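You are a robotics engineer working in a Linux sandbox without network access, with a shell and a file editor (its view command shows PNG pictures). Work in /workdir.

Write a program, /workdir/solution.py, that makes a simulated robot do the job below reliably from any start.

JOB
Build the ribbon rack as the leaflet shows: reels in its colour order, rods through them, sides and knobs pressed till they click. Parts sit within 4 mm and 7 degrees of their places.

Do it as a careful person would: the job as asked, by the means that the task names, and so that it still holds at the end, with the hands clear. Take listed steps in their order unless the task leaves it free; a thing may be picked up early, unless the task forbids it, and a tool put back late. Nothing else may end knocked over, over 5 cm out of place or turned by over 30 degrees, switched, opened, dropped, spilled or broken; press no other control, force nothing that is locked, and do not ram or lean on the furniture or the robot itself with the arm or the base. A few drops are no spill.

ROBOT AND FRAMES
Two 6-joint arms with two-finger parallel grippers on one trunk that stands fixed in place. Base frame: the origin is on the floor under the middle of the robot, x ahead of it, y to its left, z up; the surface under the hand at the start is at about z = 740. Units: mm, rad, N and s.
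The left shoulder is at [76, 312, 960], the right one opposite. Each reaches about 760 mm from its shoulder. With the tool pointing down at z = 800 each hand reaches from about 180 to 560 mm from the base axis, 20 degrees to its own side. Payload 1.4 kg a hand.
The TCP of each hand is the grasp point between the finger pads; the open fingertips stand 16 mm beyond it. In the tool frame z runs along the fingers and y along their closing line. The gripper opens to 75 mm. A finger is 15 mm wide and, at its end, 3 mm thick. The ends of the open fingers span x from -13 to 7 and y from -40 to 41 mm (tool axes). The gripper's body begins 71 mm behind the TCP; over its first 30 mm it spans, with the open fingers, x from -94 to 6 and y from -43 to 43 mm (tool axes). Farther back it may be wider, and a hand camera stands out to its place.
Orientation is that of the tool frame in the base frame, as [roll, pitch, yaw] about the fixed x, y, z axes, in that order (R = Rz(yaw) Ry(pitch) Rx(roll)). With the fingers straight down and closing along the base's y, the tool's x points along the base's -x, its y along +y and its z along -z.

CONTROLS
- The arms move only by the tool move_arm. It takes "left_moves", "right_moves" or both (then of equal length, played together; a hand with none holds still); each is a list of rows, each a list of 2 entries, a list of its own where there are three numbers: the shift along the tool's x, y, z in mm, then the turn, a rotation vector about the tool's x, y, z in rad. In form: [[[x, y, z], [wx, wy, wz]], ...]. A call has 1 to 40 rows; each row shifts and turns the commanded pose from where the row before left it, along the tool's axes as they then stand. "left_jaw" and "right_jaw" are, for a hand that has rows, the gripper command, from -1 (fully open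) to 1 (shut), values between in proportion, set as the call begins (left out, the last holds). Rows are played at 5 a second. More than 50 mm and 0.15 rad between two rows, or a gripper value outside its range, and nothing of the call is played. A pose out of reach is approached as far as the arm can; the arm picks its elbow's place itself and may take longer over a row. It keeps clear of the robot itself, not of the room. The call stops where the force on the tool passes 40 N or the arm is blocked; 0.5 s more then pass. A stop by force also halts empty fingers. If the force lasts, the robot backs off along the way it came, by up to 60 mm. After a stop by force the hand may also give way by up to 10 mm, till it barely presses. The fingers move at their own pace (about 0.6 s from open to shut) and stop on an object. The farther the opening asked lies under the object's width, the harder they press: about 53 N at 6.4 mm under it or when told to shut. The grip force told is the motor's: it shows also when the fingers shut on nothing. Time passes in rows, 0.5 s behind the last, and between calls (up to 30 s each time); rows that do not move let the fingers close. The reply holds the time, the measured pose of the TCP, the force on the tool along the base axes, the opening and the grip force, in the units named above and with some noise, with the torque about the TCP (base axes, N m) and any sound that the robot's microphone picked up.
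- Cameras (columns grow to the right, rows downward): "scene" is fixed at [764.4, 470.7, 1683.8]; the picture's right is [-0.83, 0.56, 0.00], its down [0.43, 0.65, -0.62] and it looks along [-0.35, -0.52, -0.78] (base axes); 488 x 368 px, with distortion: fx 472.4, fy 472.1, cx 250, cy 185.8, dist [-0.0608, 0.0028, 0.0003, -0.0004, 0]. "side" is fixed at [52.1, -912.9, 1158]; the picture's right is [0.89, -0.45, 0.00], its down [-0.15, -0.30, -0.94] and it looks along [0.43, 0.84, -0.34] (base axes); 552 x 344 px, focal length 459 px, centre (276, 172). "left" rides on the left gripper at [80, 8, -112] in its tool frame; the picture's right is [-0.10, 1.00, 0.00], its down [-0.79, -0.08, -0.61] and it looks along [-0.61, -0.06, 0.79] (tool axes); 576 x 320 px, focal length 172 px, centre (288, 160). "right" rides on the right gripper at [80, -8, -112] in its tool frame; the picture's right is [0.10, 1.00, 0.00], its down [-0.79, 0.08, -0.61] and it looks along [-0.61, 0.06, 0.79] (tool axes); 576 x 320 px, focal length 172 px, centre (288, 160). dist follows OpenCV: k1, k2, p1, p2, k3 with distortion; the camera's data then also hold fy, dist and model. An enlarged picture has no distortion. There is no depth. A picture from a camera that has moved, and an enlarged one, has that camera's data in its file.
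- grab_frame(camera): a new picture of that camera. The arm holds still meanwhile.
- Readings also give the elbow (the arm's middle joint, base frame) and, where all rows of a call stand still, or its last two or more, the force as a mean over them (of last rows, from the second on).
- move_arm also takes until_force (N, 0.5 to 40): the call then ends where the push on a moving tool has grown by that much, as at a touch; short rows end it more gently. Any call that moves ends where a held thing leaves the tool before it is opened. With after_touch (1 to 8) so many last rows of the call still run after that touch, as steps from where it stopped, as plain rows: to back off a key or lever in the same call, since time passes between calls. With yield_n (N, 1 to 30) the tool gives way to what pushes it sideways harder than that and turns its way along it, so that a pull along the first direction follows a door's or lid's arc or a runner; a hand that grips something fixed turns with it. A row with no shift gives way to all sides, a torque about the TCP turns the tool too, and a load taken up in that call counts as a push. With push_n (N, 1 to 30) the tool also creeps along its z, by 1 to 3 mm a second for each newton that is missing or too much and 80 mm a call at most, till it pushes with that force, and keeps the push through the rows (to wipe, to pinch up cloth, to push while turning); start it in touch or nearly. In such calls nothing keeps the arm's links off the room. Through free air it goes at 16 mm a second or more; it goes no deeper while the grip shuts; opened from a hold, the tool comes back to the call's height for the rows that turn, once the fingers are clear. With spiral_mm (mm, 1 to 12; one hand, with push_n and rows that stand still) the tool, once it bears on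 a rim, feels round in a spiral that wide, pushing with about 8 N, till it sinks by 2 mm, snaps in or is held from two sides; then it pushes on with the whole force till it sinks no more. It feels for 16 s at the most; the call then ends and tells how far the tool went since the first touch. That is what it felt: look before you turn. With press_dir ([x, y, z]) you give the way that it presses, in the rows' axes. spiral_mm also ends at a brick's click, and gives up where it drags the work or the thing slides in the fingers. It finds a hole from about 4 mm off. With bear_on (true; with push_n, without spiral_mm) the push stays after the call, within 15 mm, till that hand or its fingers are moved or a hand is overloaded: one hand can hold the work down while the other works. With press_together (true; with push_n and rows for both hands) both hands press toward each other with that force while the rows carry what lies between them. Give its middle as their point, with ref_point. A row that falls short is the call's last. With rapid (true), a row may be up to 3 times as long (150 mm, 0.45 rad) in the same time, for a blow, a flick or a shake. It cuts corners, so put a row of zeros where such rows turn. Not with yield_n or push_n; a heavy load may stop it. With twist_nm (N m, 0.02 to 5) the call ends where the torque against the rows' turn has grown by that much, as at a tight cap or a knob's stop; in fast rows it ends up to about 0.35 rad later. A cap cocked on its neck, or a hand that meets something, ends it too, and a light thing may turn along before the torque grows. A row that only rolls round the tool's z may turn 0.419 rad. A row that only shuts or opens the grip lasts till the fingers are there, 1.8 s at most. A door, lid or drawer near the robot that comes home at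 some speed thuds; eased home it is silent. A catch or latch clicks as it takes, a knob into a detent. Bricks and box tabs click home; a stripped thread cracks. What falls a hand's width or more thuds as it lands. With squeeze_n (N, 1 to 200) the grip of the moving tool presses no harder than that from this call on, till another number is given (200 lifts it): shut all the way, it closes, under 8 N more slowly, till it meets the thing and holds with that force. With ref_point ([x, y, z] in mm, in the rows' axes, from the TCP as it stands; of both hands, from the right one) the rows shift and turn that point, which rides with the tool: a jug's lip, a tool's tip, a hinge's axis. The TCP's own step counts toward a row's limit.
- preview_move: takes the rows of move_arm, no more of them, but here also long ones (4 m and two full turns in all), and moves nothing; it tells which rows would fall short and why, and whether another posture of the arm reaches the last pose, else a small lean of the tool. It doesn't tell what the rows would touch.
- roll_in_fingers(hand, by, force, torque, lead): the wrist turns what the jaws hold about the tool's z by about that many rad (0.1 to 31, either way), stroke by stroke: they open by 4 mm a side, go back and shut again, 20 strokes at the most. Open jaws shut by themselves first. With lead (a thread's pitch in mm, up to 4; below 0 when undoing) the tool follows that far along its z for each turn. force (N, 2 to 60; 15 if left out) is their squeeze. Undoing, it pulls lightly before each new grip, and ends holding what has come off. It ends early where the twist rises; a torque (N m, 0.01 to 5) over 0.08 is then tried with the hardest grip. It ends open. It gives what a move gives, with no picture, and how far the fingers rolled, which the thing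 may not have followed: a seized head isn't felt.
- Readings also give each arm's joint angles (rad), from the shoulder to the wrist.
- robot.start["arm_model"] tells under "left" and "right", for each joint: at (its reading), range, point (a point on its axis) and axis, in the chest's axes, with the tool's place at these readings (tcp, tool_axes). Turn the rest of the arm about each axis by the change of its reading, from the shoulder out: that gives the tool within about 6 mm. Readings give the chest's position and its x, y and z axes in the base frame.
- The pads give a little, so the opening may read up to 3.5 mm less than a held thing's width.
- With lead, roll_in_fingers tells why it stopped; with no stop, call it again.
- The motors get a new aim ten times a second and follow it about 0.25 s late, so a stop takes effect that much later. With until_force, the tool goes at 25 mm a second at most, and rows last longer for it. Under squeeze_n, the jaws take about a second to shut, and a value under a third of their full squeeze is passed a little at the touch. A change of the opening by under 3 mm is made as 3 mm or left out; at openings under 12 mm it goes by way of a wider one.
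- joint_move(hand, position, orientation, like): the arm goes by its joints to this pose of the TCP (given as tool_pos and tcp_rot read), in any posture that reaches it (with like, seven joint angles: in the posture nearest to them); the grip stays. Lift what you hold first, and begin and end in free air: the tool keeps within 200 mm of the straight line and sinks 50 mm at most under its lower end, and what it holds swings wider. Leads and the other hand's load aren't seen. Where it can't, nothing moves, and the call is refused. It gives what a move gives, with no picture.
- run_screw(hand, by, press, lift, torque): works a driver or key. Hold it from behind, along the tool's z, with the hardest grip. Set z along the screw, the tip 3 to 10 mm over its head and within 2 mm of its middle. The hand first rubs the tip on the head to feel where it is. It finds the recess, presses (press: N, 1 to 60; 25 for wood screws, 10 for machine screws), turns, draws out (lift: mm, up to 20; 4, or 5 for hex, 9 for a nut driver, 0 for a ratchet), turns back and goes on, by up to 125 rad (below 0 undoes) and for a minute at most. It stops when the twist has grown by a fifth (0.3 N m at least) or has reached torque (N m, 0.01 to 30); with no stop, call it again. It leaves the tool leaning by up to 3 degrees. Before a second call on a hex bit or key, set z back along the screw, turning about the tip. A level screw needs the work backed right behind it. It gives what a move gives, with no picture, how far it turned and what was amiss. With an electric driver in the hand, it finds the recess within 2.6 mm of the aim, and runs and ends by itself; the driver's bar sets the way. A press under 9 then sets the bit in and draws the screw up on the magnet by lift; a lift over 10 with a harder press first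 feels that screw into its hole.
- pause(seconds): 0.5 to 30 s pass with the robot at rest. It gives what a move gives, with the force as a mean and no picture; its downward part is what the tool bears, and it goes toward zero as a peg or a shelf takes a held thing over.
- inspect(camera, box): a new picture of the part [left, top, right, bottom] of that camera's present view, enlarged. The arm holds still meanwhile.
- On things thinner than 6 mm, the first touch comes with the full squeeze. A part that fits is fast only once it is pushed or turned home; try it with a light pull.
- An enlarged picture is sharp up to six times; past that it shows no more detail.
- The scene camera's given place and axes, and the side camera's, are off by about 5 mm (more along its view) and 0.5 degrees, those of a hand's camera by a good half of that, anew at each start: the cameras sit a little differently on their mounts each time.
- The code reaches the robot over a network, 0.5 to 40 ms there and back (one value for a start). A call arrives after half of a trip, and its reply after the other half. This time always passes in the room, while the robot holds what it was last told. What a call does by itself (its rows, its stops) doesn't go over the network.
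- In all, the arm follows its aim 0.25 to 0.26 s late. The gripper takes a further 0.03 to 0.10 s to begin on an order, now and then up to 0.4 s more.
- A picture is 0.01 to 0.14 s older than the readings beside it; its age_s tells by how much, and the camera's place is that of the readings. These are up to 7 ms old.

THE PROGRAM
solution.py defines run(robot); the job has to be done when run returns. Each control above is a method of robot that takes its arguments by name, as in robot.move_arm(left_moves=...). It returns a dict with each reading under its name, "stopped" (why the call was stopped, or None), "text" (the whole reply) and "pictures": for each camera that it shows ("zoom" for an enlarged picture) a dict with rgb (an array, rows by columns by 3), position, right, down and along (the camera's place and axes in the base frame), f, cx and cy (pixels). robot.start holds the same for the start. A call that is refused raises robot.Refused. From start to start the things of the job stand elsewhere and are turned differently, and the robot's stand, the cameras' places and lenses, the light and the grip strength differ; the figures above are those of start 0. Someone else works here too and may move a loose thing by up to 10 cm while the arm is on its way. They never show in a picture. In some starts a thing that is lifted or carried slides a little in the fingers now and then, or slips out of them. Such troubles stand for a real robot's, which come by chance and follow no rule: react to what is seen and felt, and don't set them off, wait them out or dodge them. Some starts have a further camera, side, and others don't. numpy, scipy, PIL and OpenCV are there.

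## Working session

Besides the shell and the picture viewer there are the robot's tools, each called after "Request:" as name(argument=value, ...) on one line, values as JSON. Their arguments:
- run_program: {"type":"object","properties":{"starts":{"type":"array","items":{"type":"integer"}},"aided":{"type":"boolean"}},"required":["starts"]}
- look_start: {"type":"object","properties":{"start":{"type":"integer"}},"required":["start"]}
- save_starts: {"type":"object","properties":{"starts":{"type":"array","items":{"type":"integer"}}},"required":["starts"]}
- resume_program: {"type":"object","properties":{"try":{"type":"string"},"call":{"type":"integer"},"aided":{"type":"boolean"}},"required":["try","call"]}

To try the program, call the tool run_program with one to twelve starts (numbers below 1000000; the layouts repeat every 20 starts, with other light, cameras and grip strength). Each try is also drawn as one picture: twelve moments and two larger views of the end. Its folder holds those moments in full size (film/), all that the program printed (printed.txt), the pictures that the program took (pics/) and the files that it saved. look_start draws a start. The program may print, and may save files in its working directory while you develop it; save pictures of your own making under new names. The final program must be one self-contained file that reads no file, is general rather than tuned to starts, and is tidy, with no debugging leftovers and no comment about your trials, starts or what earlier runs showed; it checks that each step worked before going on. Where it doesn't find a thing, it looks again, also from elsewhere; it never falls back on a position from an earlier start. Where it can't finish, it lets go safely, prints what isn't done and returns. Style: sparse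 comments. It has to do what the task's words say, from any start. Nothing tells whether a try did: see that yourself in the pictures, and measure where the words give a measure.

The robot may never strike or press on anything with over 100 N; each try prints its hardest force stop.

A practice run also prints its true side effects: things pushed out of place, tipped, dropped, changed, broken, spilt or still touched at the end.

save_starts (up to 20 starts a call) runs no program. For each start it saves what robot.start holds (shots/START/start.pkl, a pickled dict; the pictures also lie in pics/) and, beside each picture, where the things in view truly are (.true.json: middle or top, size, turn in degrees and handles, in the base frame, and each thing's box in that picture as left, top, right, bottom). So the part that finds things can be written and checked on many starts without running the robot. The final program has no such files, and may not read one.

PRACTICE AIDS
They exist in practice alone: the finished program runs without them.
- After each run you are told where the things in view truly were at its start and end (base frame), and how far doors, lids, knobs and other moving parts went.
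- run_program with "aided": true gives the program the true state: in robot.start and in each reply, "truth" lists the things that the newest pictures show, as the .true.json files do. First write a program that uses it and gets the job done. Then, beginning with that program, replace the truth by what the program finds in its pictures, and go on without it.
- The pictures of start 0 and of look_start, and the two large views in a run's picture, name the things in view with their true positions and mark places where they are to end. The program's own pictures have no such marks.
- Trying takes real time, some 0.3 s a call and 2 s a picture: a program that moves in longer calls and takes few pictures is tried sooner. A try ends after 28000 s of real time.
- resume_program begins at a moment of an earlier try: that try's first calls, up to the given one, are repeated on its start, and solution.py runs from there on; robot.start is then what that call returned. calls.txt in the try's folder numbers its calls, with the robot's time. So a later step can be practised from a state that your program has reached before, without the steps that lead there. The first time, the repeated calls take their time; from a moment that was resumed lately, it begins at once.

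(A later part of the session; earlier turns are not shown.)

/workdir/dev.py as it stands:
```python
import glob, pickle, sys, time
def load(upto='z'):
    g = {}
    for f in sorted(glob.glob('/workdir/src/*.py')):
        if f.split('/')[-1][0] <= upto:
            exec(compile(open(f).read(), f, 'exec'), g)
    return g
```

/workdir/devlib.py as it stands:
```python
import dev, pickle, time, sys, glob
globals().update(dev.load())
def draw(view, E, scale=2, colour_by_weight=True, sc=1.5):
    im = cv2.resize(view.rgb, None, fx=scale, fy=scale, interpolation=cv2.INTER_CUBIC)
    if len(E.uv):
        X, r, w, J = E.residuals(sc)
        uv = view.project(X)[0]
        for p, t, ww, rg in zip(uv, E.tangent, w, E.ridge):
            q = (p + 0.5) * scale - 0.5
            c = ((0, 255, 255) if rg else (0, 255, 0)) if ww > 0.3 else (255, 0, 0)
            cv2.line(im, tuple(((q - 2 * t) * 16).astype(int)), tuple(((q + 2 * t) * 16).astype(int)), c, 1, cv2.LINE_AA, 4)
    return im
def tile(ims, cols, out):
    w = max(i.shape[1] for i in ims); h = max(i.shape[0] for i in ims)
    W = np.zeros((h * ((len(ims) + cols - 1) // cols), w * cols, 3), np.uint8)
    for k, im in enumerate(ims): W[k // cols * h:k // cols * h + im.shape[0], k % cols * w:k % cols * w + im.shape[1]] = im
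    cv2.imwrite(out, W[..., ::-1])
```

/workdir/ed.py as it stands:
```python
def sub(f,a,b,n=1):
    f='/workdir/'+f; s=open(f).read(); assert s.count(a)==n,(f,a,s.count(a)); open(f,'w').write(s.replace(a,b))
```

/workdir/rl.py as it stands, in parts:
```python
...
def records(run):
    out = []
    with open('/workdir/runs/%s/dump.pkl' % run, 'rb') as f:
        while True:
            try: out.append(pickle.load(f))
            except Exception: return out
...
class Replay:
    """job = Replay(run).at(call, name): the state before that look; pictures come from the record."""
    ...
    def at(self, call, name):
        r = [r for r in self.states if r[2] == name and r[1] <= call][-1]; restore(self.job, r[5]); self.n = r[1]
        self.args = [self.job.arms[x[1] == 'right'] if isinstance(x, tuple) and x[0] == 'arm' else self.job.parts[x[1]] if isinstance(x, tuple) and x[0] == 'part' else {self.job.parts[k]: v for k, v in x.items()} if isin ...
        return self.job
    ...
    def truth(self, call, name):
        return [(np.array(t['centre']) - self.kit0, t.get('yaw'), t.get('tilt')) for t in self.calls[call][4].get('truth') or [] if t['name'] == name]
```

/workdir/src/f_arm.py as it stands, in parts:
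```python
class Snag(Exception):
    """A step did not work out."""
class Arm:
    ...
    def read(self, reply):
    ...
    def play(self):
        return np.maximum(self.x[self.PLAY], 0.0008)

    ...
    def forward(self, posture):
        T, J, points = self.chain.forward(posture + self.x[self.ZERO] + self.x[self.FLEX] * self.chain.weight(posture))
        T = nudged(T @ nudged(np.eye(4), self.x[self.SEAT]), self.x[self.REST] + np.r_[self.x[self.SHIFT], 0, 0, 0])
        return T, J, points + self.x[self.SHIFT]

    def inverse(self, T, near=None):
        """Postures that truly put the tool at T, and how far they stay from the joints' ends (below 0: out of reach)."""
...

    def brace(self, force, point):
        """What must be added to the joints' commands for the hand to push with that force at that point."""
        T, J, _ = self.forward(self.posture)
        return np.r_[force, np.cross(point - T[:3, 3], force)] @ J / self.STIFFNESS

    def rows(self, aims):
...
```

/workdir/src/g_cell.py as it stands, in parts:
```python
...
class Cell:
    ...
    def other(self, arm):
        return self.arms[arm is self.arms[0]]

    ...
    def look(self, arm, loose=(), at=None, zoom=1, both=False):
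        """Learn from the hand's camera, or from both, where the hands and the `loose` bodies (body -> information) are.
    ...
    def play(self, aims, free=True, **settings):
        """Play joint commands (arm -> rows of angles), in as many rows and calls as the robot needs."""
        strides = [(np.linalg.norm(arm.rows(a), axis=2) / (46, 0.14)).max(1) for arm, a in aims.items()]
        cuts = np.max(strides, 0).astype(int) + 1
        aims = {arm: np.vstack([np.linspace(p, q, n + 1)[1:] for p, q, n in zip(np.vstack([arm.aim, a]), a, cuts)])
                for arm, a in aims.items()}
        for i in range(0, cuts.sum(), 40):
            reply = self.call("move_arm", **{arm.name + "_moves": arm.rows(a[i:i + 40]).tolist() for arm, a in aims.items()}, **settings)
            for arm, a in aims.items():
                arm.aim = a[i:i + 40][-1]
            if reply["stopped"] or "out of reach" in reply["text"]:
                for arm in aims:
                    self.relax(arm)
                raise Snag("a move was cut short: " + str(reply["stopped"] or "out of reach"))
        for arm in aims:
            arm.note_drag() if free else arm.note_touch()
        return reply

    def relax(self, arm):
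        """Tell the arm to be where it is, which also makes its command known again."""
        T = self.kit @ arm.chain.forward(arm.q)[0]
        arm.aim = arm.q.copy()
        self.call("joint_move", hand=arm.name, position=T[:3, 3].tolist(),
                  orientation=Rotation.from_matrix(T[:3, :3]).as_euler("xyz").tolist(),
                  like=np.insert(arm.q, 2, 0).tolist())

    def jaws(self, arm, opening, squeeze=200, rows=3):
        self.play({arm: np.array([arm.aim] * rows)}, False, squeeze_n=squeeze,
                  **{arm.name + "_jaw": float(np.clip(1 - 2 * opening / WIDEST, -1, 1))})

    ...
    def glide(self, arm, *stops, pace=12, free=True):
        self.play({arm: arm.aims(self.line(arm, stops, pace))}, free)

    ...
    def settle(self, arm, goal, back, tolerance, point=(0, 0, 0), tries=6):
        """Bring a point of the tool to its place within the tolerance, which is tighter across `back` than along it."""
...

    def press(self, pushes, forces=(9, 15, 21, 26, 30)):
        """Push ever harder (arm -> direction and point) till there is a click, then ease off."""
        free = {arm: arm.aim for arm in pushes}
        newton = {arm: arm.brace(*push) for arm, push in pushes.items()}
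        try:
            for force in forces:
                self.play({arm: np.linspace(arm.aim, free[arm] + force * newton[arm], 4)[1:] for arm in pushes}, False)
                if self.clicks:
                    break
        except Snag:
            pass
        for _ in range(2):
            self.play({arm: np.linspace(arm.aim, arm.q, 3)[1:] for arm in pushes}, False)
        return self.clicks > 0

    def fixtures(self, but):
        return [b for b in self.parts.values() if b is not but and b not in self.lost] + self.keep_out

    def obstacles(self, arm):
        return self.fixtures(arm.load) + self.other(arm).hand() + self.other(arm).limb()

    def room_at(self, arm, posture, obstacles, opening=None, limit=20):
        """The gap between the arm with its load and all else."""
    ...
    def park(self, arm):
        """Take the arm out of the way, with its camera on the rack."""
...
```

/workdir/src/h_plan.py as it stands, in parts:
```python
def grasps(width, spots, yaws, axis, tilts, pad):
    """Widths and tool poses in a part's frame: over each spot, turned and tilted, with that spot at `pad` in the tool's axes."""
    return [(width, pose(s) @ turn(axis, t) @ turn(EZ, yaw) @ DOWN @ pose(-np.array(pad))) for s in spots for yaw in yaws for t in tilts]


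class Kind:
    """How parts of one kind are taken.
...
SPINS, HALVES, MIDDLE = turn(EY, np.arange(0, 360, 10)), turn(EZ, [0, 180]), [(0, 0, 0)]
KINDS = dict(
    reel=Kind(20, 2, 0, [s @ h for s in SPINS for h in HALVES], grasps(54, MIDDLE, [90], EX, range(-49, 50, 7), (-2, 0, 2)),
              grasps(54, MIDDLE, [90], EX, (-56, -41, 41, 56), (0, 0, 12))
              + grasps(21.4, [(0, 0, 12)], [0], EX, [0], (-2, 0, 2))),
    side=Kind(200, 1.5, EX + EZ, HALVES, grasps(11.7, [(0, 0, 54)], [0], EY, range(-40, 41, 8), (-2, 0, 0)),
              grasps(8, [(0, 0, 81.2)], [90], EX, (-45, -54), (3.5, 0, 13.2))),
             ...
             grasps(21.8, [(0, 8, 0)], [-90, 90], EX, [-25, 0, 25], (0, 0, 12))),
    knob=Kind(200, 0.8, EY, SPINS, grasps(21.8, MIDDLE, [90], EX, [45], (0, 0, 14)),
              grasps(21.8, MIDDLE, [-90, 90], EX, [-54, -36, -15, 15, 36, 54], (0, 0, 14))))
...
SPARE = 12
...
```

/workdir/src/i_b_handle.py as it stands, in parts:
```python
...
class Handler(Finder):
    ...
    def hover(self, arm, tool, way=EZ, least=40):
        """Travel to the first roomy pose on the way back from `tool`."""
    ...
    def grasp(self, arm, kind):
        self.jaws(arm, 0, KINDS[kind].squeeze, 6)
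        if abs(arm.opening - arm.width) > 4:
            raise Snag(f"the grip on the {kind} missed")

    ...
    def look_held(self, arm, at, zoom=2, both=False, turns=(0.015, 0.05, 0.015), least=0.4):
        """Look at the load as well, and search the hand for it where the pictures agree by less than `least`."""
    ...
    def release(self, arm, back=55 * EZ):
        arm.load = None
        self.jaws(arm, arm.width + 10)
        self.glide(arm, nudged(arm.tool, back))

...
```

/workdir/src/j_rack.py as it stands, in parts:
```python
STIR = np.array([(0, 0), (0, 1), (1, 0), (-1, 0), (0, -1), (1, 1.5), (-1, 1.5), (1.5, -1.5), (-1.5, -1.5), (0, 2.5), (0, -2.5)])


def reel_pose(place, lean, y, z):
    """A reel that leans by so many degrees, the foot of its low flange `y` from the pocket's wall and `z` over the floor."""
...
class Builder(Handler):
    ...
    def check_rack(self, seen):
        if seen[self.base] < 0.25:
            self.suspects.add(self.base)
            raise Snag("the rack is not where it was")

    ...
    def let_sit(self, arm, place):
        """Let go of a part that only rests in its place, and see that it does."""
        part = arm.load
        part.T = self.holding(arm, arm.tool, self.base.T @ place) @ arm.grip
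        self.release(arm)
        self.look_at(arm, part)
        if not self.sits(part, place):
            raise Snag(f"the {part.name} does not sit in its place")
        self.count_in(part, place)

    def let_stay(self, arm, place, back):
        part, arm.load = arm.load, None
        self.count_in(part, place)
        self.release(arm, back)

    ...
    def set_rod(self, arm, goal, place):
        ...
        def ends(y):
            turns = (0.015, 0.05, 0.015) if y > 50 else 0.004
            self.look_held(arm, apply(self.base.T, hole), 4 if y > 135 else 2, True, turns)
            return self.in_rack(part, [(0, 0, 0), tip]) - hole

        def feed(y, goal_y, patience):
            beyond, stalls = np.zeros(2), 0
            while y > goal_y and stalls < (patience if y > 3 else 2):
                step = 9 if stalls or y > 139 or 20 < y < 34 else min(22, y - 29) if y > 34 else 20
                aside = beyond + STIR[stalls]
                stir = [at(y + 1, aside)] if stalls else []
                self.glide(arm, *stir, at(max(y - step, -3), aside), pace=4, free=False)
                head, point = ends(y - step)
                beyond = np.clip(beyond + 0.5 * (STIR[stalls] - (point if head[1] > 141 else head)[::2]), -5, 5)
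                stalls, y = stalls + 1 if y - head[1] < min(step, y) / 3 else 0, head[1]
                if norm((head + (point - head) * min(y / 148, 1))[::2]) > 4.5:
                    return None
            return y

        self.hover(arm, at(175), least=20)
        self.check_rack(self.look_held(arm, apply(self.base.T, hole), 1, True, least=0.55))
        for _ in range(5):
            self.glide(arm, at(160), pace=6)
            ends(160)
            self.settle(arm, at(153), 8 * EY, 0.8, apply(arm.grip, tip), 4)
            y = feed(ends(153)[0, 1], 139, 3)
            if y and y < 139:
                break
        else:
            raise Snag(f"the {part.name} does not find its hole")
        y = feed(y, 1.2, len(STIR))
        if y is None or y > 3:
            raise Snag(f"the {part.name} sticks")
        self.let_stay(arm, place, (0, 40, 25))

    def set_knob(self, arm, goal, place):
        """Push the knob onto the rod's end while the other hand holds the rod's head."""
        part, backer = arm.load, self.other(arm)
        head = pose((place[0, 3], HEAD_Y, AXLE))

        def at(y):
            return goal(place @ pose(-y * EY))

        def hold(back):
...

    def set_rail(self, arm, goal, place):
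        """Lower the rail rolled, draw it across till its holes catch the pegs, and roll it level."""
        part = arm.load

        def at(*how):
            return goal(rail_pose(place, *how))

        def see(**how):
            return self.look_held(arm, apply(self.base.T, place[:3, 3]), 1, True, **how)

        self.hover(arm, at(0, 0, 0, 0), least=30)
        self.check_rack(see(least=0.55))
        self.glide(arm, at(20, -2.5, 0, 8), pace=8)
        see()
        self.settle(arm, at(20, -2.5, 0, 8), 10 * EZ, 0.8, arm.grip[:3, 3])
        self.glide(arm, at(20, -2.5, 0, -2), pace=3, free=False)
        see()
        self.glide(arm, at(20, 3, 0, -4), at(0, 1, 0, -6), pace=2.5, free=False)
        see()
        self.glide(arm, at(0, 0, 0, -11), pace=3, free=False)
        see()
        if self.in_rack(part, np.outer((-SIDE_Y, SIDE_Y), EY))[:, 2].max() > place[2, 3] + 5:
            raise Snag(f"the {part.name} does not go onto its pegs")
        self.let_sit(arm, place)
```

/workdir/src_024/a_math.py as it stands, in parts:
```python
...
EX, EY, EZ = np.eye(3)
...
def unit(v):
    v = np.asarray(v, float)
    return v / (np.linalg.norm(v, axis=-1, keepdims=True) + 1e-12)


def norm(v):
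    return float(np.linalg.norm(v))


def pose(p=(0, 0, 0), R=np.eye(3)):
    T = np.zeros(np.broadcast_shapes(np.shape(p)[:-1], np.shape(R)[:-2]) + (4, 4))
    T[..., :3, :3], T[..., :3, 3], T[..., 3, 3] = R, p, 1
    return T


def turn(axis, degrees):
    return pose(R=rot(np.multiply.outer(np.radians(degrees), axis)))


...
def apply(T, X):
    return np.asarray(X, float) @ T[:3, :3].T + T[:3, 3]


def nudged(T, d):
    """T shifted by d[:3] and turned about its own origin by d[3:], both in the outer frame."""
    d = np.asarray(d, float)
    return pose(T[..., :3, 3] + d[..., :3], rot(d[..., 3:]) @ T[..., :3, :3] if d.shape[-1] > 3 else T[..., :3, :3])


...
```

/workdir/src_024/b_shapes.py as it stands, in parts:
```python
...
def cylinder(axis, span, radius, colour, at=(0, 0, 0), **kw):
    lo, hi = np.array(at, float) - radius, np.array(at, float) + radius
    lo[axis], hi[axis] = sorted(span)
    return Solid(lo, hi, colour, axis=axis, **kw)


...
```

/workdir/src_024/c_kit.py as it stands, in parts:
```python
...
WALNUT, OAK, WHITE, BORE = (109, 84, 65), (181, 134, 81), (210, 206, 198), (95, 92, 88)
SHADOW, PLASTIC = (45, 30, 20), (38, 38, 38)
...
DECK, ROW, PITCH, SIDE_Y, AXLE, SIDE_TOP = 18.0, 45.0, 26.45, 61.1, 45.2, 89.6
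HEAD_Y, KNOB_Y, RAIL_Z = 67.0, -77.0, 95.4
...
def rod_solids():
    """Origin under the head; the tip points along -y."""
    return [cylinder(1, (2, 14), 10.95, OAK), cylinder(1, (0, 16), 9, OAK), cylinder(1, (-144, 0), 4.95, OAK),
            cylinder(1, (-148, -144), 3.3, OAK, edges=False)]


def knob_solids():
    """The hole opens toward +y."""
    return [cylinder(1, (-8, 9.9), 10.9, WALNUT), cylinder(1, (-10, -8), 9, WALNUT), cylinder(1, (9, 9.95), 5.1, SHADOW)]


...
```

```bash
cd /workdir && cat src/d_vision2.py src/d_vision3.py src/d_vision4.py
```

```text
def spread(shift, turn, about=(0, 0, 0)):
    """Information matrix of a nudge that is known to `shift` mm and `turn` rad at the offset `about`."""
    A = lever(about)
    return A.T @ np.diag(1 / np.r_[np.broadcast_to(shift, 3), np.broadcast_to(turn, 3)] ** 2) @ A


def in_axes(T, information):
    """An information matrix that is given in the axes of T, in the outer axes."""
    axes = np.kron(np.eye(2), T[:3, :3])
    return axes @ information @ axes.T


def fit(views, bodies, wanted, free, stages, riding=()):
    """Move the eyes and bodies in `free` (thing -> information matrix) till the edges lie on the pictures' edges.

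    Bodies in `riding` (body -> eye or body) are carried along with that one. Returns the edges and the covariances.
    """
    things, riding = list(free), dict(riding)
    slot = {t: slice(6 * i, 6 * i + 6) for i, t in enumerate(things)}
    moved = np.zeros(6 * len(things))
    prior = np.zeros((len(moved), len(moved)))
    for t in things:
        prior[slot[t], slot[t]] = free[t]
    for reach, scales in stages:
        sets = [Edges(v, bodies, wanted) for v in views]
        for E in sets:
            E.search(reach)
        for scale in np.repeat(scales, 2):
            H, g = prior.copy(), -prior @ moved
            for E in sets:
                X, miss, weight, slope = E.residuals(scale)
                A = np.zeros((len(X), len(moved)))

                def pull(thing, rows, sign):
                    if thing in slot:
                        A[rows, slot[thing]] += sign * np.hstack([slope[rows], np.cross(X[rows] - thing.T[:3, 3], slope[rows])])

                pull(E.view.eye, slice(None), -1)
                for b in np.unique(E.body):
                    pull(bodies[b], E.body == b, 1)
                    pull(riding.get(bodies[b]), E.body == b, 1)
                weight = weight / (1.5 * scale) ** 2
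                H, g = H + (A.T * weight) @ A, g + (A.T * weight) @ miss
            step = np.linalg.solve(H, g)
            moved += step
            for t in sorted(things, key=lambda t: isinstance(t, Eye)):
                before, t.T = t.T, nudged(t.T, step[slot[t]])
                for body, eye in riding.items():
                    if eye is t:
                        body.T = t.T @ inv(before) @ body.T
    C = np.linalg.inv(H)
    return sets, {t: C[slot[t], slot[t]] for t in things}


def agreement(sets, bodies=None, unseen=0.0):
    """The share of expected edge points that the pictures confirm; it tends to `unseen` where there are few."""
    hits = total = 0
    for E in sets:
        rows = ~E.faint & np.isin(E.body, [i for i, b in enumerate(E.bodies) if bodies is None or b in bodies])
        if rows.any():
            hits, total = hits + (E.residuals(1.5)[2][rows] > 0.3).sum(), total + rows.sum()
    return (hits + 6 * unseen) / (total + 6)


def scan(E, moves, blur=1.6, most=500):
    """Score of each rigid move (4 x 4, in the kit's frame) of the edge points."""
    rows = np.flatnonzero(~E.ridge & ~E.faint)
    if not len(rows):
        return np.zeros(len(moves))
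    rows = rows[np.linspace(0, len(rows) - 1, min(most, len(rows))).astype(int)]
    soft = cv2.GaussianBlur(E.view.tone, (0, 0), blur)
    slopes = np.stack(np.gradient(soft, axis=(1, 0)), -1).reshape(-1, 6) * 2.5 * blur
    size = np.linalg.norm(E.change[rows], axis=1)
    expect = (unit(E.change[rows])[:, :, None] * E.normal[rows][:, None]).reshape(-1, 6).astype(np.float32)
    X = np.c_[E.world()[0][rows], np.ones(len(rows))]
    scores = []
    for chunk in np.array_split(inv(E.view.eye.T) @ moves, len(moves) // 400 + 1):
        C = X @ chunk[:, :3].transpose(0, 2, 1)
        uv = np.rint(E.view.centre + E.view.f * C[..., :2] / np.maximum(C[..., 2:], 1)).astype(int)
        seen = E.view.inside(uv)
        got = slopes[(uv[..., 1] * E.view.size[0] + uv[..., 0]) * seen]
        along = (got * expect).sum(-1)
        alike = np.clip(along / (np.linalg.norm(got, axis=-1) + 0.03), 0, 1)
        scores.append((np.clip(along / (0.1 + 0.3 * size), 0, 1) * alike ** 2 * seen).mean(1))
    return np.concatenate(scores)


def turns_about(point, vectors):
    return pose(point, rot(vectors)) @ pose(-point)


def peaks(scores, places, apart, count):
    chosen = []
    for i in np.argsort(-scores)[:2000]:
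        if all(norm(places[i] - places[j]) > apart for j in chosen):
            chosen.append(i)
            if len(chosen) == count:
                break
    return chosen


WIDE = ((12, (7, 5, 3.5)), (6, (2.5, 1.7)), (4, (1.3, 1.0)))
NARROW = WIDE[1:]
def locate(view, bodies, wanted, doubt, riding=()):
    """Find the eye when it may be turned by `doubt` rad from where it is thought to be."""
    eye, start = view.eye, view.eye.T
    held = {body: inv(start) @ body.T for body in riding}
    step = max(2.4 / view.f, doubt / 12)
    steps = np.arange(-doubt, doubt + 1e-6, step)
    turns = lattice(steps, steps, np.linspace(-0.7, 0.7, 2 * int(doubt / 0.04) + 3) * doubt) @ start[:3, :3].T
    moves = turns_about(start[:3, 3], turns)
    scores = scan(Edges(view, bodies, wanted, grid=False), moves, max(1.6, 0.6 * step * view.f))
    found = []
    for i in peaks(scores, turns, 3 * step, 3):
        eye.T = inv(moves[i]) @ start
        for body, T in held.items():
            body.T = eye.T @ T
        sets, _ = fit([view], bodies, wanted, {eye: spread(15, 0.1)}, WIDE, dict.fromkeys(riding, eye))
        found.append((agreement(sets), eye.T))
        if found[-1][0] > 0.55:
            break
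    score, eye.T = max(found, key=lambda f: f[0])
    for body, T in held.items():
        body.T = eye.T @ T
    return score


def find_kit(picture, bodies, height, cell=8, half=480):
    """The kit's pose in the base frame, the camera's in the kit's, and how well the picture bears them out."""
    camera = camera_pose(picture)
    view = View(picture, Eye(camera))
    xs, ys = np.arange(-half, 900 + half, cell), np.arange(-600 - half, 600 + half, cell)
    uv, depth = view.project(lattice(xs, ys, [height + 10]).reshape(len(xs), len(ys), 3))
    uv = np.where(depth[..., None] > 100, uv, -1e3).astype(np.float32)
    plan = cv2.remap(cv2.GaussianBlur(view.tone, (0, 0), 1.2), uv[..., 0], uv[..., 1], cv2.INTER_LINEAR,
                     borderValue=view.tone.mean((0, 1)).tolist())
    span = np.arange(-half, half + 1, cell)
    spots = lattice(span, span, [0])
    drawn = tone(cast(bodies, 5000 * EZ, spots - 5000 * EZ)[2]).reshape(len(span), len(span), 3)
    within = (np.abs(spots[:, :2] - (np.mean(MAT_X), 0)) < (np.ptp(MAT_X) / 2 + 25, MAT_Y[1] + 25)).all(1)
    within = within.reshape(len(span), -1).astype(np.float32)
    plan, drawn = plan @ HUE, cv2.GaussianBlur(drawn, (0, 0), 0.8) @ HUE
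    guesses = []
    for yaw in range(0, 360, 4):
        M = cv2.getRotationMatrix2D((half / cell, half / cell), yaw, 1)
        mask = cv2.warpAffine(within, M, within.shape)[..., None]
        turned = cv2.warpAffine(drawn, M, within.shape)
        match = cv2.matchTemplate(plan, (turned - (turned * mask).sum((0, 1)) / mask.sum()) * mask, cv2.TM_CCORR)
        i, j = np.unravel_index(match.argmax(), match.shape)
        guesses.append((match.max(), pose((xs[i] + half, ys[j] + half, height)) @ turn(EZ, yaw)))
    found = []
    for _, guess in sorted(guesses, key=lambda g: -g[0])[:2]:
        view.eye.T = inv(guess) @ camera
        found.append((locate(view, bodies, bodies, 0.025), view.eye.T))
    score, eye = max(found, key=lambda f: f[0])
    kit = camera @ inv(eye)
    return pose(kit[:3, 3], swing(kit[:3, 2], EZ) @ kit[:3, :3]), eye, score
FACES = np.concatenate([turn(EX, [0, 90, 180, 270]), turn(EY, [90, 270])])


def ground(X):
    on_mat = (X[..., 0] > MAT_X[0]) & (X[..., 0] < MAT_X[1]) & (np.abs(X[..., 1]) < MAT_Y[1])
    return np.where(on_mat, 0.0, -10.0)


class Clues:
    """For each colour, how much better it explains the pixels of a view than the known bodies do, from -1 to 1."""

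    def __init__(self, view, bodies, colours, step=2):
        self.view, self.step = view, step
        seen = view.tone[::step, ::step]
        pixels = lattice(range(seen.shape[0]), range(seen.shape[1]))[:, ::-1] * step
        depth, which, drawn = cast(bodies, view.eye.T[:3, 3], view.rays(pixels))
        self.depth, which, drawn = (a.reshape(seen.shape[:2] + a.shape[1:]) for a in (depth, which, tone(drawn)))
        bare = which == 0 if (which == 0).mean() > 0.05 else which <= 1
        light = np.median((seen - drawn)[bare], 0) if bare.any() else 0

        def unlike(expected, darker):
            d = (seen - expected) @ HUE
            d[..., 0] -= np.clip(d[..., 0], -darker, 0.15)
            return np.linalg.norm(d, axis=-1)

        known = np.min([unlike(np.roll(d, shift, (0, 1)) + light, 0.2) for d in (drawn, cv2.blur(drawn, (3, 3)))
                        for shift in lattice((-1, 0, 1), (-1, 0, 1))], 0)
        self.maps = np.array([np.clip((np.minimum(known, 0.6) - unlike(tone(c) + light, 0.45)) / 0.3, -1, 1) for c in colours])

    def blurred(self, pixels):
        other = copy.copy(self)
        other.maps = np.array([cv2.GaussianBlur(m, (0, 0), pixels / self.step) for m in self.maps])
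        return other

    def at(self, X, colour):
        """The clue at each point; none where that is out of sight."""
        uv, z = self.view.project(X)
        shown = self.view.inside(uv, self.step) & (z > 30)
        u, v = np.moveaxis(np.rint(uv / self.step).astype(int) * shown[..., None], -1, 0)
        return self.maps[colour, v, u] * (shown & (z < self.depth[v, u] + 12))


def likely_spots(views, others, part, count):
    """Where on the table the views show the part's colour unexplained."""
    colour = part.solids[2 if part.kind == "reel" else 0].colour
    spots = lattice(range(MAT_X[0] - 70, MAT_X[1] + 130, 7), range(-620, 621, 7), range(2, 110, 14))
    scores = -spots[:, 2] / 400 - np.linalg.norm(spots - part.centre, axis=1) / 1500
    for view in views:
        size = view.f / norm(view.eye.T[:3, 3])
        clue = Clues(view, others, [colour], 1).blurred(4 * size).at(spots, 0)
        scores = scores + np.maximum(clue, 0.4 * clue)
    return spots[peaks(scores, spots, 20 + part.reach / 2, count)]


def likely_poses(views, others, part, spot, count):
    """Poses near the spot in which the part covers the most of what looks like it, found by random search."""
    points, normals, colours = part.surface()
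    colours, shade = np.unique(colours, axis=0, return_inverse=True)
    clues = [Clues(view, others, colours) for view in views]
    best = (pose(spot) @ turn(EZ, np.arange(0, 360, 60))[:, None] @ FACES).reshape(-1, 4, 4)
    for scale in 0.8 ** np.arange(13):
        steps = RANDOM.normal(size=(len(best), 100, 6)) * RANDOM.uniform(0, scale, (len(best), 100, 1))
        shifts = steps[..., :3] * (8 + 0.6 * points.max(0)) @ best[:, :3, :3].swapaxes(-1, -2)
        trials = nudged(best[:, None], np.concatenate([shifts, steps[..., 3:] * (0.25, 0.25, 0.45)], -1))
        R = trials[..., :3, :3].swapaxes(-1, -2)
        X = points @ R + trials[..., None, :3, 3]
        air = X[..., 2].min(-1) - ground(trials[..., :3, 3])
        trials[..., 2, 3] -= np.minimum(air, 0)
        X[..., 2] -= np.minimum(air, 0)[..., None]
        scores = -0.0004 * np.clip(air, 0, 40)
        for clue in clues:
            eye = clue.view.eye.T[:3, 3]
            facing = np.maximum(normals @ R @ unit(eye - spot), 0)
            blur = (0.8 + 7 * scale) * clue.view.f / norm(eye - spot)
            scores = scores + (facing * clue.blurred(blur).at(X, shade.ravel())).mean(-1)
        best = trials[np.arange(len(best)), scores.argmax(1)]
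    shapes = np.concatenate([best[:, :3, 3], 25 * best[:, :3, 1], 25 * np.abs(best[:, :3, 2]) * (part.kind in ("side", "rail"))], 1)
    return best[peaks(scores.max(1), shapes, 8, count)] @ pose(-part.middle)


def refit(views, bodies, part, starts, information, riders=()):
    """Fit the part's edges from each of these poses, leave it in the best, and tell how well the views bear that out."""
    found = []
    for T in starts:
        move([part, *riders], T @ inv(part.T))
        sets, _ = fit(views, bodies, [part, *riders], {part: information}, WIDE, dict.fromkeys(riders, part))
        found.append((agreement(sets), part.T))
    score, T = max(found, key=lambda f: f[0])
    move([part, *riders], T @ inv(part.T))
    return score


def move(bodies, T):
    for body in bodies:
        body.T = T @ body.T
```

```bash
cd /workdir && cat > x15.py <<'E'
from rl import *
import devlib
variants = {'knob': [lambda: knob_solids(), lambda: [cylinder(1, (-8.2, 9.9), 11.05, WALNUT), cylinder(1, (-10, -8), 9, WALNUT), cylinder(1, (9, 9.95), 5.1, SHADOW)],
   lambda: [cylinder(1, (-8.5, 8.5), 11.0, WALNUT), cylinder(1, (-10, 10), 9.3, WALNUT), cylinder(1, (9, 10.05), 5.1, SHADOW)]],
  'rod': [lambda: rod_solids(), lambda: [cylinder(1, (1.5, 14.5), 11.0, OAK), cylinder(1, (0, 16), 9.3, OAK)] + rod_solids()[2:], lambda: [cylinder(1, (1.5, 14.5), 11.15, OAK), cylinder(1, (0, 16), 9.3, OAK)] + rod_solids()[2:]]}
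for run in sys.argv[1:]:
    R = Replay(run); out = {}
    for r in R.states:
        if r[2] != 'look_held': continue
        name = [a['load'] for a in r[5]['arms'] if a['load']][0]; kind = name.split()[-1]
        if kind not in variants: continue
        T = r[5]['parts'][name]; y = T[1, 3]
        if abs(T[2, 3] - 45) > 6 or abs(abs(T[0, 3]) - 45) > 8 or (kind == 'rod' and y > 110): continue
        for v, make in enumerate(variants[kind]):
            job = R.at(r[1], 'look_held'); part = job.parts[name]; part.solids = make(); arm = R.args[0]; n0 = R.n
            try:
                for k in range(3):
                    R.n = n0; x, P = [(a.x.copy(), a.P.copy()) for a in job.arms], 0
                    seen = job.look_held(*R.args[:4], **dict(R.kw, least=0, turns=0.004))
                    if k < 2:
                        for a, s in zip(job.arms, x): a.x, a.P = s
            except (Snag, StopIteration): continue
            tr = min((t[0] for t in R.truth(R.n, 'rod' if kind == 'rod' else 'rod knob')), key=lambda t: norm(t - part.centre), default=None)
            bs = R.truth(R.n, 'rack base')
            if tr is not None and bs: out.setdefault((kind, v), []).append(np.r_[tr - part.centre - (bs[0][0] - job.base.centre) * (1, 1, 0), 10 * seen[part]])
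    for k, e in sorted(out.items()): print(run, k, len(e), np.mean(e, 0), np.std(e, 0))
E
for r in 29 31 47 33; do python3 x15.py 025_start$r > /tmp/o$r.txt 2>&1 & done; wait; cat /tmp/o{29,31,47,33}.txt
```

```text
Still running in the background as job /tmp/bash_jobs.1000/9c0799ab3b92 (pid 9883).
```

```bash
cd /workdir && grep -n -B4 -A2 "slid p" runs/025_*/log.txt | grep -v "refit\|stops so far\|find_in_hand" | sed 's/runs.025_start//; s/log.txt//' | tr -s ' ' | cut -c1-200 | head -70; grep -h -o "slip -\?[0-9.]*" runs/02[345]*/log.txt | awk '{v=$2<0?-$2:$2; if (v>3) print $2}' | tr '\n' ' '
```

```text
29/-459- #519 look r p153 ag 0.67 d0.4 b0.88 | 0.24 [ -45.2 -106.8 43.1] r [-0.1 0.3] slip -0.2
29/:463: slid p154 ag 0.07 [ 1.9 -0.1 1.2]
29/-464- #524 look r p155 ag 0.73 d0.2 b0.88 | 0.63 [ -46.6 -105.9 40.8] r [-16.7 6.4] slip -0.1
29/-465- SNAG the right hand cannot get there
--
31/-97- #104 look r p31 ag 0.62 d0.6 b0.84 | 0.11 [ 44.9 56.6 101.1] r [-14.8 -0.0] slip 0.7 err [ 1.1 -5.0 -19.1]
31/:101: slid p32 ag 0.51 [ 1.4 -1.2 -1.1]
31/-102- TRUTH teal reel off by [ 0.9 -1.2 -1.1] at [45.5 51.0 82.0] yaw 73.0 tilt 91
31/-103- #109 look r p33 ag 0.86 d0.4 b0.87 | 0.87 [45.0 51.4 83.1] r [0.8 0.2] slip 0.6
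--
31/-527- #596 look r p179 ag 0.62 d2.0 b0.78 | 0.29 [ 45.3 -88.9 46.3] r [0.2 0.1] slip -0.3 err [ 1.1 1.7 -1.3]
31/:531: slid p180 ag 0.23 [ 1.2 -0.7 1.7]
31/-532- #601 look r p181 ag 0.66 d0.9 b0.82 | 0.44 [ 45.1 -87.3 43.7] r [-18.5 -0.1] slip 0.0
31/-533- glide x1 miss [ 1.0 -3.9 -4.3] [-1.9 -0.0 0.4]
--
33/-635- #788 look l p236 ag 0.69 d0.8 b0.64 | 0.38 [-45.2 72.7 44.9] r [0.9 0.9] slip 0.0 tip [-45.6 -75.2 42.6] err [ 1.7 -1.8 -0.0]
33/:639: slid p237 ag 0.04 [ 2.8 -1.8 -3.6]
33/-640- #794 look l p238 ag 0.71 d0.1 b0.65 | 0.41 [-45.4 72.8 45.2] r [-1.8 0.1] slip 0.0 tip [-48.0 -75.2 49.7] err [ 2.9 -1.6 -3.4]
33/-641- glide x1 miss [-1.5 10.8 1.0] [ 1.2 0.9 -0.1]
--
39/-451- #516 look l p142 ag 0.62 d0.3 b0.65 | 0.39 [-45.6 85.4 45.1] r [0.7 0.4] slip -0.0 tip [-45.6 -62.6 43.3]
39/:455: slid p143 ag 0.13 [ 0.7 -44.2 -60.9]
39/-456- TRUTH right rod off by [ 0.9 -44.2 -60.9] at [-45.5 20.0 45.0] yaw -179.0 tilt 90
39/-457- #522 look l p144 ag 0.60 d0.3 b0.64 | 0.37 [-45.7 95.5 48.6] r [-60.4 -0.0] slip -0.0 tip [-46.1 22.5 177.3] err [ 1.0 -44.4 -60.0]
--
41/-678- #799 look r p226 ag 0.71 d0.7 b0.82 | 0.24 [-45.4 -87.8 45.5] r [-0.4 1.8] slip -0.1 err [ 0.1 1.3 -1.6]
41/:682: slid p227 ag 0.18 [ 0.3 -1.3 0.2]
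41/-683- #804 look r p228 ag 0.78 d0.3 b0.84 | 0.48 [-45.3 -85.4 43.8] r [-10.3 2.4] slip 0.4
41/-684- glide x1 miss [ 0.0 -3.0 -2.6] [-0.9 -0.0 -0.2]
--
42/-533- #634 look r p178 ag 0.56 d0.7 b0.60 | 0.20 [-44.6 -97.2 45.9] r [0.2 0.2] slip -0.0
42/:537: slid p179 ag 0.41 [ 1.4 -2.7 0.8]
42/-538- #639 look r p180 ag 0.62 d0.3 b0.60 | 0.44 [-45.1 -94.5 44.5] r [-8.6 2.4] slip 0.3 err [ 1.2 -2.1 0.6]
42/-539- glide x1 miss [-1.7 -0.1 -1.3] [-0.2 1.9 -1.4]
--
47/-458- #518 look r p149 ag 0.69 d1.3 b0.86 | 0.53 [ -45.0 -124.4 64.4] r [ 0.6 -0.2] slip -0.4
47/:462: slid p150 ag 0.22 [ 1.2 -1.5 1.3]
47/-463- #523 look r p151 ag 0.70 d0.5 b0.85 | 0.70 [ -45.0 -121.4 62.4] r [-9.2 -0.0] slip 0.1 err [ 1.1 -2.0 1.5]
47/-464- glide x1 miss [-0.8 0.2 -1.8] [-0.5 0.3 0.2]
3.6 -3.4 6.0 -4.3 5.4 -4.1 
```

```bash
cd /workdir && cat /tmp/o{29,31,47,33}.txt; grep -n -B6 -A3 "out of reach" runs/025_start29/log.txt | grep -v "stops so far: [0-9]*$" | tr -s ' ' | cut -c1-260 | head -50; grep -n -B8 -A6 "does not know" runs/025_start31/log.txt | tr -s ' ' | cut -c1-200; nproc
```

```text
50- glide x1 miss [ 1.0 -0.9 1.1] [-0.1 -0.2 0.0]
51- steer x1 miss [ 1.0 -0.9 1.1] [-0.1 -0.2 0.0]
52- glide x1 miss [-0.3 -0.7 -1.6] [-0.3 0.2 0.0]
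53- glide x1 miss [-0.0 -0.6 -0.8] [-0.4 0.1 0.0]
54- steer x1 miss [-0.0 -0.6 -0.8] [-0.4 0.1 0.0]
55- #63 look r p19 ag 0.91 d1.0 b0.93 | 0.87 [ 45.3 -14.6 45.8] r [-1.0 0.2] slip 0.5
56: #64 move_arm right hand out of reach, approached as far as the arm can: row 1 (row 1: the arm can't take that pose from this posture; short by 0.0 mm and 0.052 rad)
57: SNAG a move was cut short: out of reach
58-CHECKPOINT before recover call 65
59-#65 t115 recover
60- glide x1 miss [-1.3 -0.4 -0.2] [-0.0 0.1 -0.0]
--
1332- push right F [-0.3 0.1 -1.0] at [-40.6 -87.9 55.6] left F [1.0 0.2 0.1] at [-45.3 82.9 57.0]
1334- glide x1 miss [ 0.1 0.9 -0.6] [-0.0 -0.3 -0.0]
1335- SNAG the right knob does not click
1336-#1113 t1697 wind_up
1337- #1113 t1697 put_down right
1340: SNAG a move was cut short: out of reach
1341-CHECKPOINT before recover call 1115
1342-#1115 t1708 recover
1351: SNAG a move was cut short: out of reach
1352-CHECKPOINT before recover call 1123
1353-#1123 t1716 recover
1362: SNAG a move was cut short: out of reach
1363:END took 5261 cpu 335 {'joint_move': 231, 'move_arm': 4349, 'inspect': 180, 'grab_frame': 99, 'pause': 59} 1722.7 1131 ['a move was cut short: out of reach', 'the right hand cannot get there', 'the right knob does not click', 'the right knob does not clic
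676- TRUTH green reel off by [ 1.5 -4.9 0.8] at [-42.5 -49.0 46.0] yaw 177.0 tilt 90
677- TRUTH yellow reel off by [ 0.4 -5.3 0.7] at [-43.5 -23.0 46.0] yaw 14.0 tilt 90
678- TRUTH orange reel off by [ 0.2 -5.8 0.7] at [-43.5 3.0 46.0] yaw 128.0 tilt 90
679- TRUTH left side off by [ 1.0 -5.4 1.1] at [ 2.5 51.0 54.0] yaw -91.0 tilt 0
680- TRUTH left rod off by [ 0.3 -3.1 -0.2] at [46.5 -7.0 45.0] yaw 179.0 tilt 91
681- TRUTH left knob off by [ 0.2 -19.0 1.3] at [ 45.5 -110.0 46.0] yaw 3.0 tilt 99
682- TRUTH right side off by [ 0.6 -5.2 0.2] at [ 1.5 -71.0 53.0] yaw -90.0 tilt 0
683- LOOK FAILED r p201 ag 0.38
684: SNAG the right hand does not know its way
685-CHECKPOINT before recover call 686
686-#686 t1075 recover
687- #687 pause stops so far: 4
688- #688 joint_move stops so far: 4
689- #689 joint_move stops so far: 4
690- #690 move_arm stops so far: 4
--
1264- #1039 look r p291 ag 0.71 d0.7 b0.60 | 0.62 [-0.2 -0.2 96.1] r [ 0.0 0.5 -1.4] slip -0.2
1265- #1040 move_arm stops so far: 18
1266- #1041 move_arm stops so far: 18
1267- glide x1 miss [-0.4 -0.4 0.7] [-0.2 0.1 0.0]
1268- #1042 look r p292 ag 0.67 d0.2 b0.67 | 0.68 [ 2.3 -14.8 95.7] r [ 0.6 -0.1 -1.5]
1269-CHECKPOINT rail call 1042
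1270-#1042 t1569 wind_up
1271- #1043 move_arm stops so far: 18
1272:END took 4213 cpu 284 {'joint_move': 120, 'move_arm': 3447, 'inspect': 186, 'grab_frame': 126, 'pause': 39} 1574.6 1043 ['the right hand cannot get there', 'the right hand does not know its way',
2
```

```bash
cd /workdir && sed -n '1336,1362p' runs/025_start29/log.txt | tr -s ' ' | cut -c1-330; python3 - <<'E'
from rl import *
np.set_printoptions(precision=3)
R = {r[1]: r for r in records("025_start29") if r[0] == 'call'}
for n in (62, 64, 65, 1113, 1114, 1121, 1122):
    r = R[n][4]; print(n, R[n][2], R[n][3], np.delete(r['right_joint angles'], 2) if 'right_joint angles' in r else '', [l for l in r['text'].split('\n') if 'reach' in l])
s = pickle.load(open('runs/025_start29/ck_start.pkl', 'rb')); print(s['arm_model']['right'])
E
```

```text
#1113 t1697 wind_up
 #1113 t1697 put_down right
 #1114 move_arm right hand out of reach, approached as far as the arm can: row 38 (row 38: the arm would meet the other arm; short by 10.0 mm and 0.07 rad)|stops so far: 23
 #1115 joint_move stops so far: 23
 SNAG a move was cut short: out of reach
CHECKPOINT before recover call 1115
#1115 t1708 recover
 #1116 pause stops so far: 23
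 #1117 joint_move stops so far: 23
 #1118 joint_move stops so far: 23
 #1119 move_arm stops so far: 23
 #1120 move_arm left hand out of reach, approached as far as the arm can: row 1 (row 1: the arm would meet the other arm; short by 18.0 mm and 0.017 rad)|stops so far: 23
 #1121 joint_move stops so far: 23
 #1122 move_arm left hand out of reach, approached as far as the arm can: row 1 (row 1: the arm would meet the other arm; short by 24.0 mm and 0.017 rad)|stops so far: 23
 #1123 joint_move stops so far: 23
 SNAG a move was cut short: out of reach
CHECKPOINT before recover call 1123
#1123 t1716 recover
 #1124 pause stops so far: 23
 #1125 joint_move stops so far: 23
 #1126 joint_move stops so far: 23
 #1127 move_arm stops so far: 23
 #1128 move_arm left hand out of reach, approached as far as the arm can: row 1 (row 1: the arm would meet the other arm; short by 19.0 mm and 0.017 rad)|stops so far: 23
 #1129 joint_move stops so far: 23
 #1130 move_arm left hand out of reach, approached as far as the arm can: row 1 (row 1: the arm would meet the other arm; short by 24.0 mm and 0.017 rad)|stops so far: 23
 #1131 joint_move stops so far: 23
 SNAG a move was cut short: out of reach
62 move_arm {} [ 0.400  0.562  1.878  0.714  1.588 -1.192] []
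64 move_arm {'squeeze_n': 200, 'right_jaw': -0.7066666666666668} [ 0.401  0.564  1.878  0.716  1.592 -1.190] ["right hand out of reach, approached as far as the arm can: row 1 (row 1: the arm can't take that pose from this posture; short by 0.0 mm and 0.052 rad)"]
65 joint_move {'hand': 'right', 'position': [394.28932527738465, -206.42868669786608, 795.0909492995332], 'orientation': [3.13413649715558, -0.025875979791823767, -1.5502072094004196], 'like': [0.40121781548868135, 0.5643700311469144, 0.0, 1.878019633792713, 0.7157117492386198, 1.591933931375885, -1.1900517073168018]} [ 0.401  0.564  1.878  0.716  1.592 -1.190] []
1113 move_arm {} [-0.264  0.607  1.970  1.159  0.911 -1.915] []
1114 move_arm {} [0.674 0.712 0.742 1.522 2.131 1.073] ['right hand out of reach, approached as far as the arm can: row 38 (row 38: the arm would meet the other arm; short by 10.0 mm and 0.07 rad)']
1121 joint_move {'hand': 'left', 'position': [301.40148084529824, -105.80503611981445, 812.3031699181868], 'orientation': [-3.027008902018031, 0.8333265250970934, 1.6552364820291863], 'like': [0.8894075077967198, 0.5832500659046556, 0.0, 1.9516066597629427, -0.0766811283961874, 1.0383069905379019, -0.45402282882915457]} [0.674 0.712 0.742 1.522 2.131 1.073] []
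1122 move_arm {} [0.674 0.712 0.742 1.522 2.131 1.073] ['left hand out of reach, approached as far as the arm can: row 1 (row 1: the arm would meet the other arm; short by 24.0 mm and 0.017 rad)']
{'at': [-0.60912, 0.10088, 0.0, 1.77867, 1.27915, 1.5769, -0.59132], 'range': [[-2.58309, 3.01942], [-1.53589, 2.05949], [0.0, 0.0], [0.03491, 3.05433], [-1.53589, 1.53589], [0.03491, 3.10669], [-2.05949, 2.05949]], 'point': [[60.0, -300.0, -40.9], [76.4, -311.4, 0.0], [76.4, -311.4, 0.0], [98.2, -326.6, 262.7], [304.6, -470.6, 245.3], [336.0, -492.5, 170.7], [303.0, -469.7, 136.1]], 'axis': [[0.0, 0.0, 1.0], [0.5721, 0.8202, 0.0], [0.0, 0.0, 0.0], [0.5721, 0.8202, 0.0], [0.5721, 0.8202, 0.0], [-0.8201, 0.572, 0.0171], [-0.0176, 0.0047, -0.9998]], 'slides': [False, False, False, False, False, False, False], 'tcp': [256.7, -468.3, 5.9], 'tool_axes': [[-0.9997, 0.0177, 0.0177], [0.0177, 0.9998, 0.0044], [-0.0176, 0.0047, -0.9998]]}
```

```bash
cd /workdir && cat ed.py; cat /tmp/o{29,31,47,33}.txt; cat t24.py
```

```text
def sub(f,a,b,n=1):
    f='/workdir/'+f; s=open(f).read(); assert s.count(a)==n,(f,a,s.count(a)); open(f,'w').write(s.replace(a,b))
from rl import *
# dry run of the steps with a robot that does exactly as told and looks that see nothing new
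job = job_at('024_start38', 375)
import types
def play(self, aims, free=True, **k):
    for arm, a in aims.items():
        arm.aim = a[-1]; way = arm.heading
        arm.q = a[-1] - np.where(way > 0, arm.drag[1], np.where(way < 0, arm.drag[0], 0)); arm.slack = way.copy()
        if arm.name + '_jaw' in k: arm.opening = max((1 - k[arm.name + '_jaw']) * 37.5, arm.width)
        if arm.load: arm.load.T = arm.tool @ arm.grip
    if sys._getframe(1).f_code.co_name == 'press': self.clicks += 1
def look(self, arm, loose=(), *a, **k): return {b: 0.8 for b in [self.base, *dict(loose)]}
Job.play, Job.look = play, look
Job.survey = lambda self: None
t0 = time.time()
for name in ('left rod', 'right rod', 'right knob', 'left knob', 'rail'):
    job.install(job.parts[name]); print(name, job.parts[name] in job.built, round(time.time() - t0))
job = job_at('024_start38', 55)
for part in list(job.places)[:10]:
    job.install(part); print(part.name, part in job.built, round(time.time() - t0))
for name in ('left knob', 'left rod', 'rail'):
    part = job.parts[name]; arms = job.arms
    job.carry = plan_carry(job, part, job.base.T @ way_in(part, job.places[part]), arms); job.pick(part, job.carry)
    arm = job.carry.arm; arm.grip = turn(EY, 50) @ arm.grip; job.shed(arm); print('shed', part.centre, round(time.time() - t0)); job.lost = []
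```

```bash
cd /workdir && cp -r src src_025 && python3 - <<'E'
from ed import sub
sub('src/j_rack.py', '''            self.look_held(arm, apply(self.base.T, hole), 4 if y > 135 else 2, True, turns)
''', '''            self.look_held(arm, apply(self.base.T, hole), 4 if y > 135 else 2, True, turns, 0.4 * (y > 150))
''')
sub('src/j_rack.py', '''stalls < (patience if y > 3 else 2):
                step = 9 if stalls or y > 139 or 20 < y < 34 else min(22, y - 29) if y > 34 else 20
''', '''stalls < (patience if y > 14 else 2):
                step = 9 if stalls or y > 139 or 21 < y < 34 else min(22, y - 29) if y > 34 else 24
''')
sub('src/j_rack.py', '''        y = feed(y, 1.2, len(STIR))
        if y is None or y > 3:
''', '''        y = feed(y, 8, len(STIR))
        if y is None or y > 14:
''')
sub('src/j_rack.py', '''apply(self.base.T, hole), 1, True, least=0.55))''', '''apply(self.base.T, hole), 1, True, least=0.5))''')
s = open('/workdir/src/j_rack.py').read()
a, b = s.index('    def set_knob'), s.index('    def set_rail')
s = s[:a] + '''    def back_up(self, arm, head):
        """Take hold of the rod's head at that place, with the fingers clear of the side."""
        arm.width, obstacles = KINDS["rod"].widths[0], self.obstacles(arm)
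        for hold, posture, room in zip(BACKING, *arm.inverse(self.base.T @ head @ BACKING)):
            if room > 0 and self.room_at(arm, posture, obstacles, arm.width + SPARE, 4) >= 4:
                break
        else:
            raise Snag("the rod's head cannot be held")

        def at(back):
            return nudged(self.base.T @ head @ hold, (0, back, back))

        self.jaws(arm, arm.width + SPARE)
        self.hover(arm, at(0), unit((0, 1, 1)), 30)
        self.look(arm)
        self.glide(arm, at(12), pace=8)
        self.look(arm, at=apply(self.base.T, head[:3, 3]), zoom=2)
        self.glide(arm, at(0), pace=4, free=False)
        self.grasp(arm, "rod")

    def set_knob(self, arm, goal, place):
        """Push the knob onto the rod's end while the other hand holds the rod's head."""
        part, backer, head = arm.load, self.other(arm), pose((place[0, 3], HEAD_Y, AXLE))

        def at(y):
            return goal(place @ pose(-y * EY))

        def see(zoom=3, least=0):
            return self.look_held(arm, part.at, zoom, turns=0.015, least=least)

        self.hover(arm, at(45), least=20)
        self.check_rack(see(1, 0.35))
        self.glide(arm, at(28), pace=8)
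        see()
        self.back_up(backer, head)
        self.clicks = 0
        for _ in range(3):
            see()
            self.settle(arm, at(20), -10 * EY, 0.7, arm.grip[:3, 3])
            for y in (10, 0):
                see()
                self.glide(arm, at(y), pace=3, free=False)
            way = self.base.T[:3, 1]
            if self.press({arm: (way, part.at), backer: (-way, apply(self.base.T, head[:3, 3]))}):
                self.let_stay(arm, place, (0, -40, 25))
                return self.release(backer, (0, 40, 25))
            self.glide(arm, at(24), pace=4, free=False)
        raise Snag(f"the {part.name} does not click")

''' + s[b:]
s = s.replace('''(0, 2.5), (0, -2.5)])
''', '''(0, 2.5), (0, -2.5)])
BACKING = np.array([turn(EY, roll) @ hold for _, hold in grasps(0, [(0, 11.5, 0)], [-90], EX, (-60, -52, -45), (0, 0, 14))
                    for roll in (0, -12, 12, -24, 24)])
''')
open('/workdir/src/j_rack.py', 'w').write(s)
sub('src/h_plan.py', '''knob=Kind(200, 0.8, EY, SPINS, grasps(21.8, MIDDLE, [90], EX, [45], (0, 0, 14)),''', '''knob=Kind(200, 0.8, EY, SPINS, grasps(21.8, [(0, -3, 0)], [90], EX, [45], (0, 0, 14)),''')
sub('src/f_arm.py', '''    def brace(self, force, point):
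        """What must be added to the joints' commands for the hand to push with that force at that point."""
        T, J, _ = self.forward(self.posture)
        return np.r_[force, np.cross(point - T[:3, 3], force)] @ J / self.STIFFNESS
''', '''    def braces(self, way, point, forces):
        """Joint commands under which the hand, where it stands, pushes that way at that point with these forces."""
        T, J, _ = self.forward(self.posture)
        strain = np.outer(forces, np.r_[way, np.cross(point - T[:3, 3], way)] @ J / self.STIFFNESS)
        friction = np.diff(self.drag, axis=0) / 2
        return self.q + self.drag.mean(0) + strain + friction * np.tanh(strain / friction)
''')
s = open('/workdir/src/g_cell.py').read()
a, b = s.index('    def press'), s.index('    def fixtures')
s = s[:a] + '''    def press(self, pushes, forces=(8, 14, 19, 23, 27, 30)):
        """Push ever harder (arm -> direction and point) till there is a click, then ease off."""
        steps = {arm: arm.braces(*push, forces) for arm, push in pushes.items()}
        with contextlib.suppress(Snag):
            for i in range(len(forces)):
                if not self.clicks:
                    self.play({arm: np.linspace(arm.aim, steps[arm][i], 4)[1:] for arm in pushes}, False)
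            self.play({arm: np.linspace(arm.aim, arm.q + arm.drag.mean(0), 3)[1:] for arm in pushes}, False)
        with contextlib.suppress(Snag):
            self.play({arm: np.linspace(arm.aim, arm.q + arm.drag.mean(0), 3)[1:] for arm in pushes}, False)
        return self.clicks > 0

''' + s[b:]
open('/workdir/src/g_cell.py', 'w').write(s)
sub('src/g_cell.py', '''                for arm in aims:
                    self.relax(arm)
                raise Snag("a move was cut short: " + str(reply["stopped"] or "out of reach"))
''', '''                short = max(np.abs(arm.aim - arm.q).max() for arm in aims)
                for arm in aims:
                    self.relax(arm)
                if reply["stopped"] or short > 0.1:
                    raise Snag("a move was cut short: " + str(reply["stopped"] or "out of reach"))
''')
sub('src/i_b_handle.py', '''        part = arm.load
        for T in itertools.chain(''', '''        part = arm.load
        self.park(self.other(arm))
        for T in itertools.chain(''')
E
head -20 src/a_math.py; grep -n "brace" src/* hooks.py; cat /tmp/o{29,31,47,33}.txt
```

```text
import copy
import itertools
from collections import Counter, namedtuple

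import cv2
import numpy as np
from scipy.spatial import ConvexHull
from scipy.spatial.transform import Rotation

EX, EY, EZ = np.eye(3)
RANDOM = np.random.default_rng(0)


def rot(v):
    v = np.asarray(v, float)
    return cv2.Rodrigues(v)[0] if v.ndim == 1 else Rotation.from_rotvec(v.reshape(-1, 3)).as_matrix().reshape(v.shape + (3,))


def rotvec(R):
    return Rotation.from_matrix(R).as_rotvec()
src/f_arm.py:133:    def braces(self, way, point, forces):
src/g_cell.py:200:        steps = {arm: arm.braces(*push, forces) for arm, push in pushes.items()}
```

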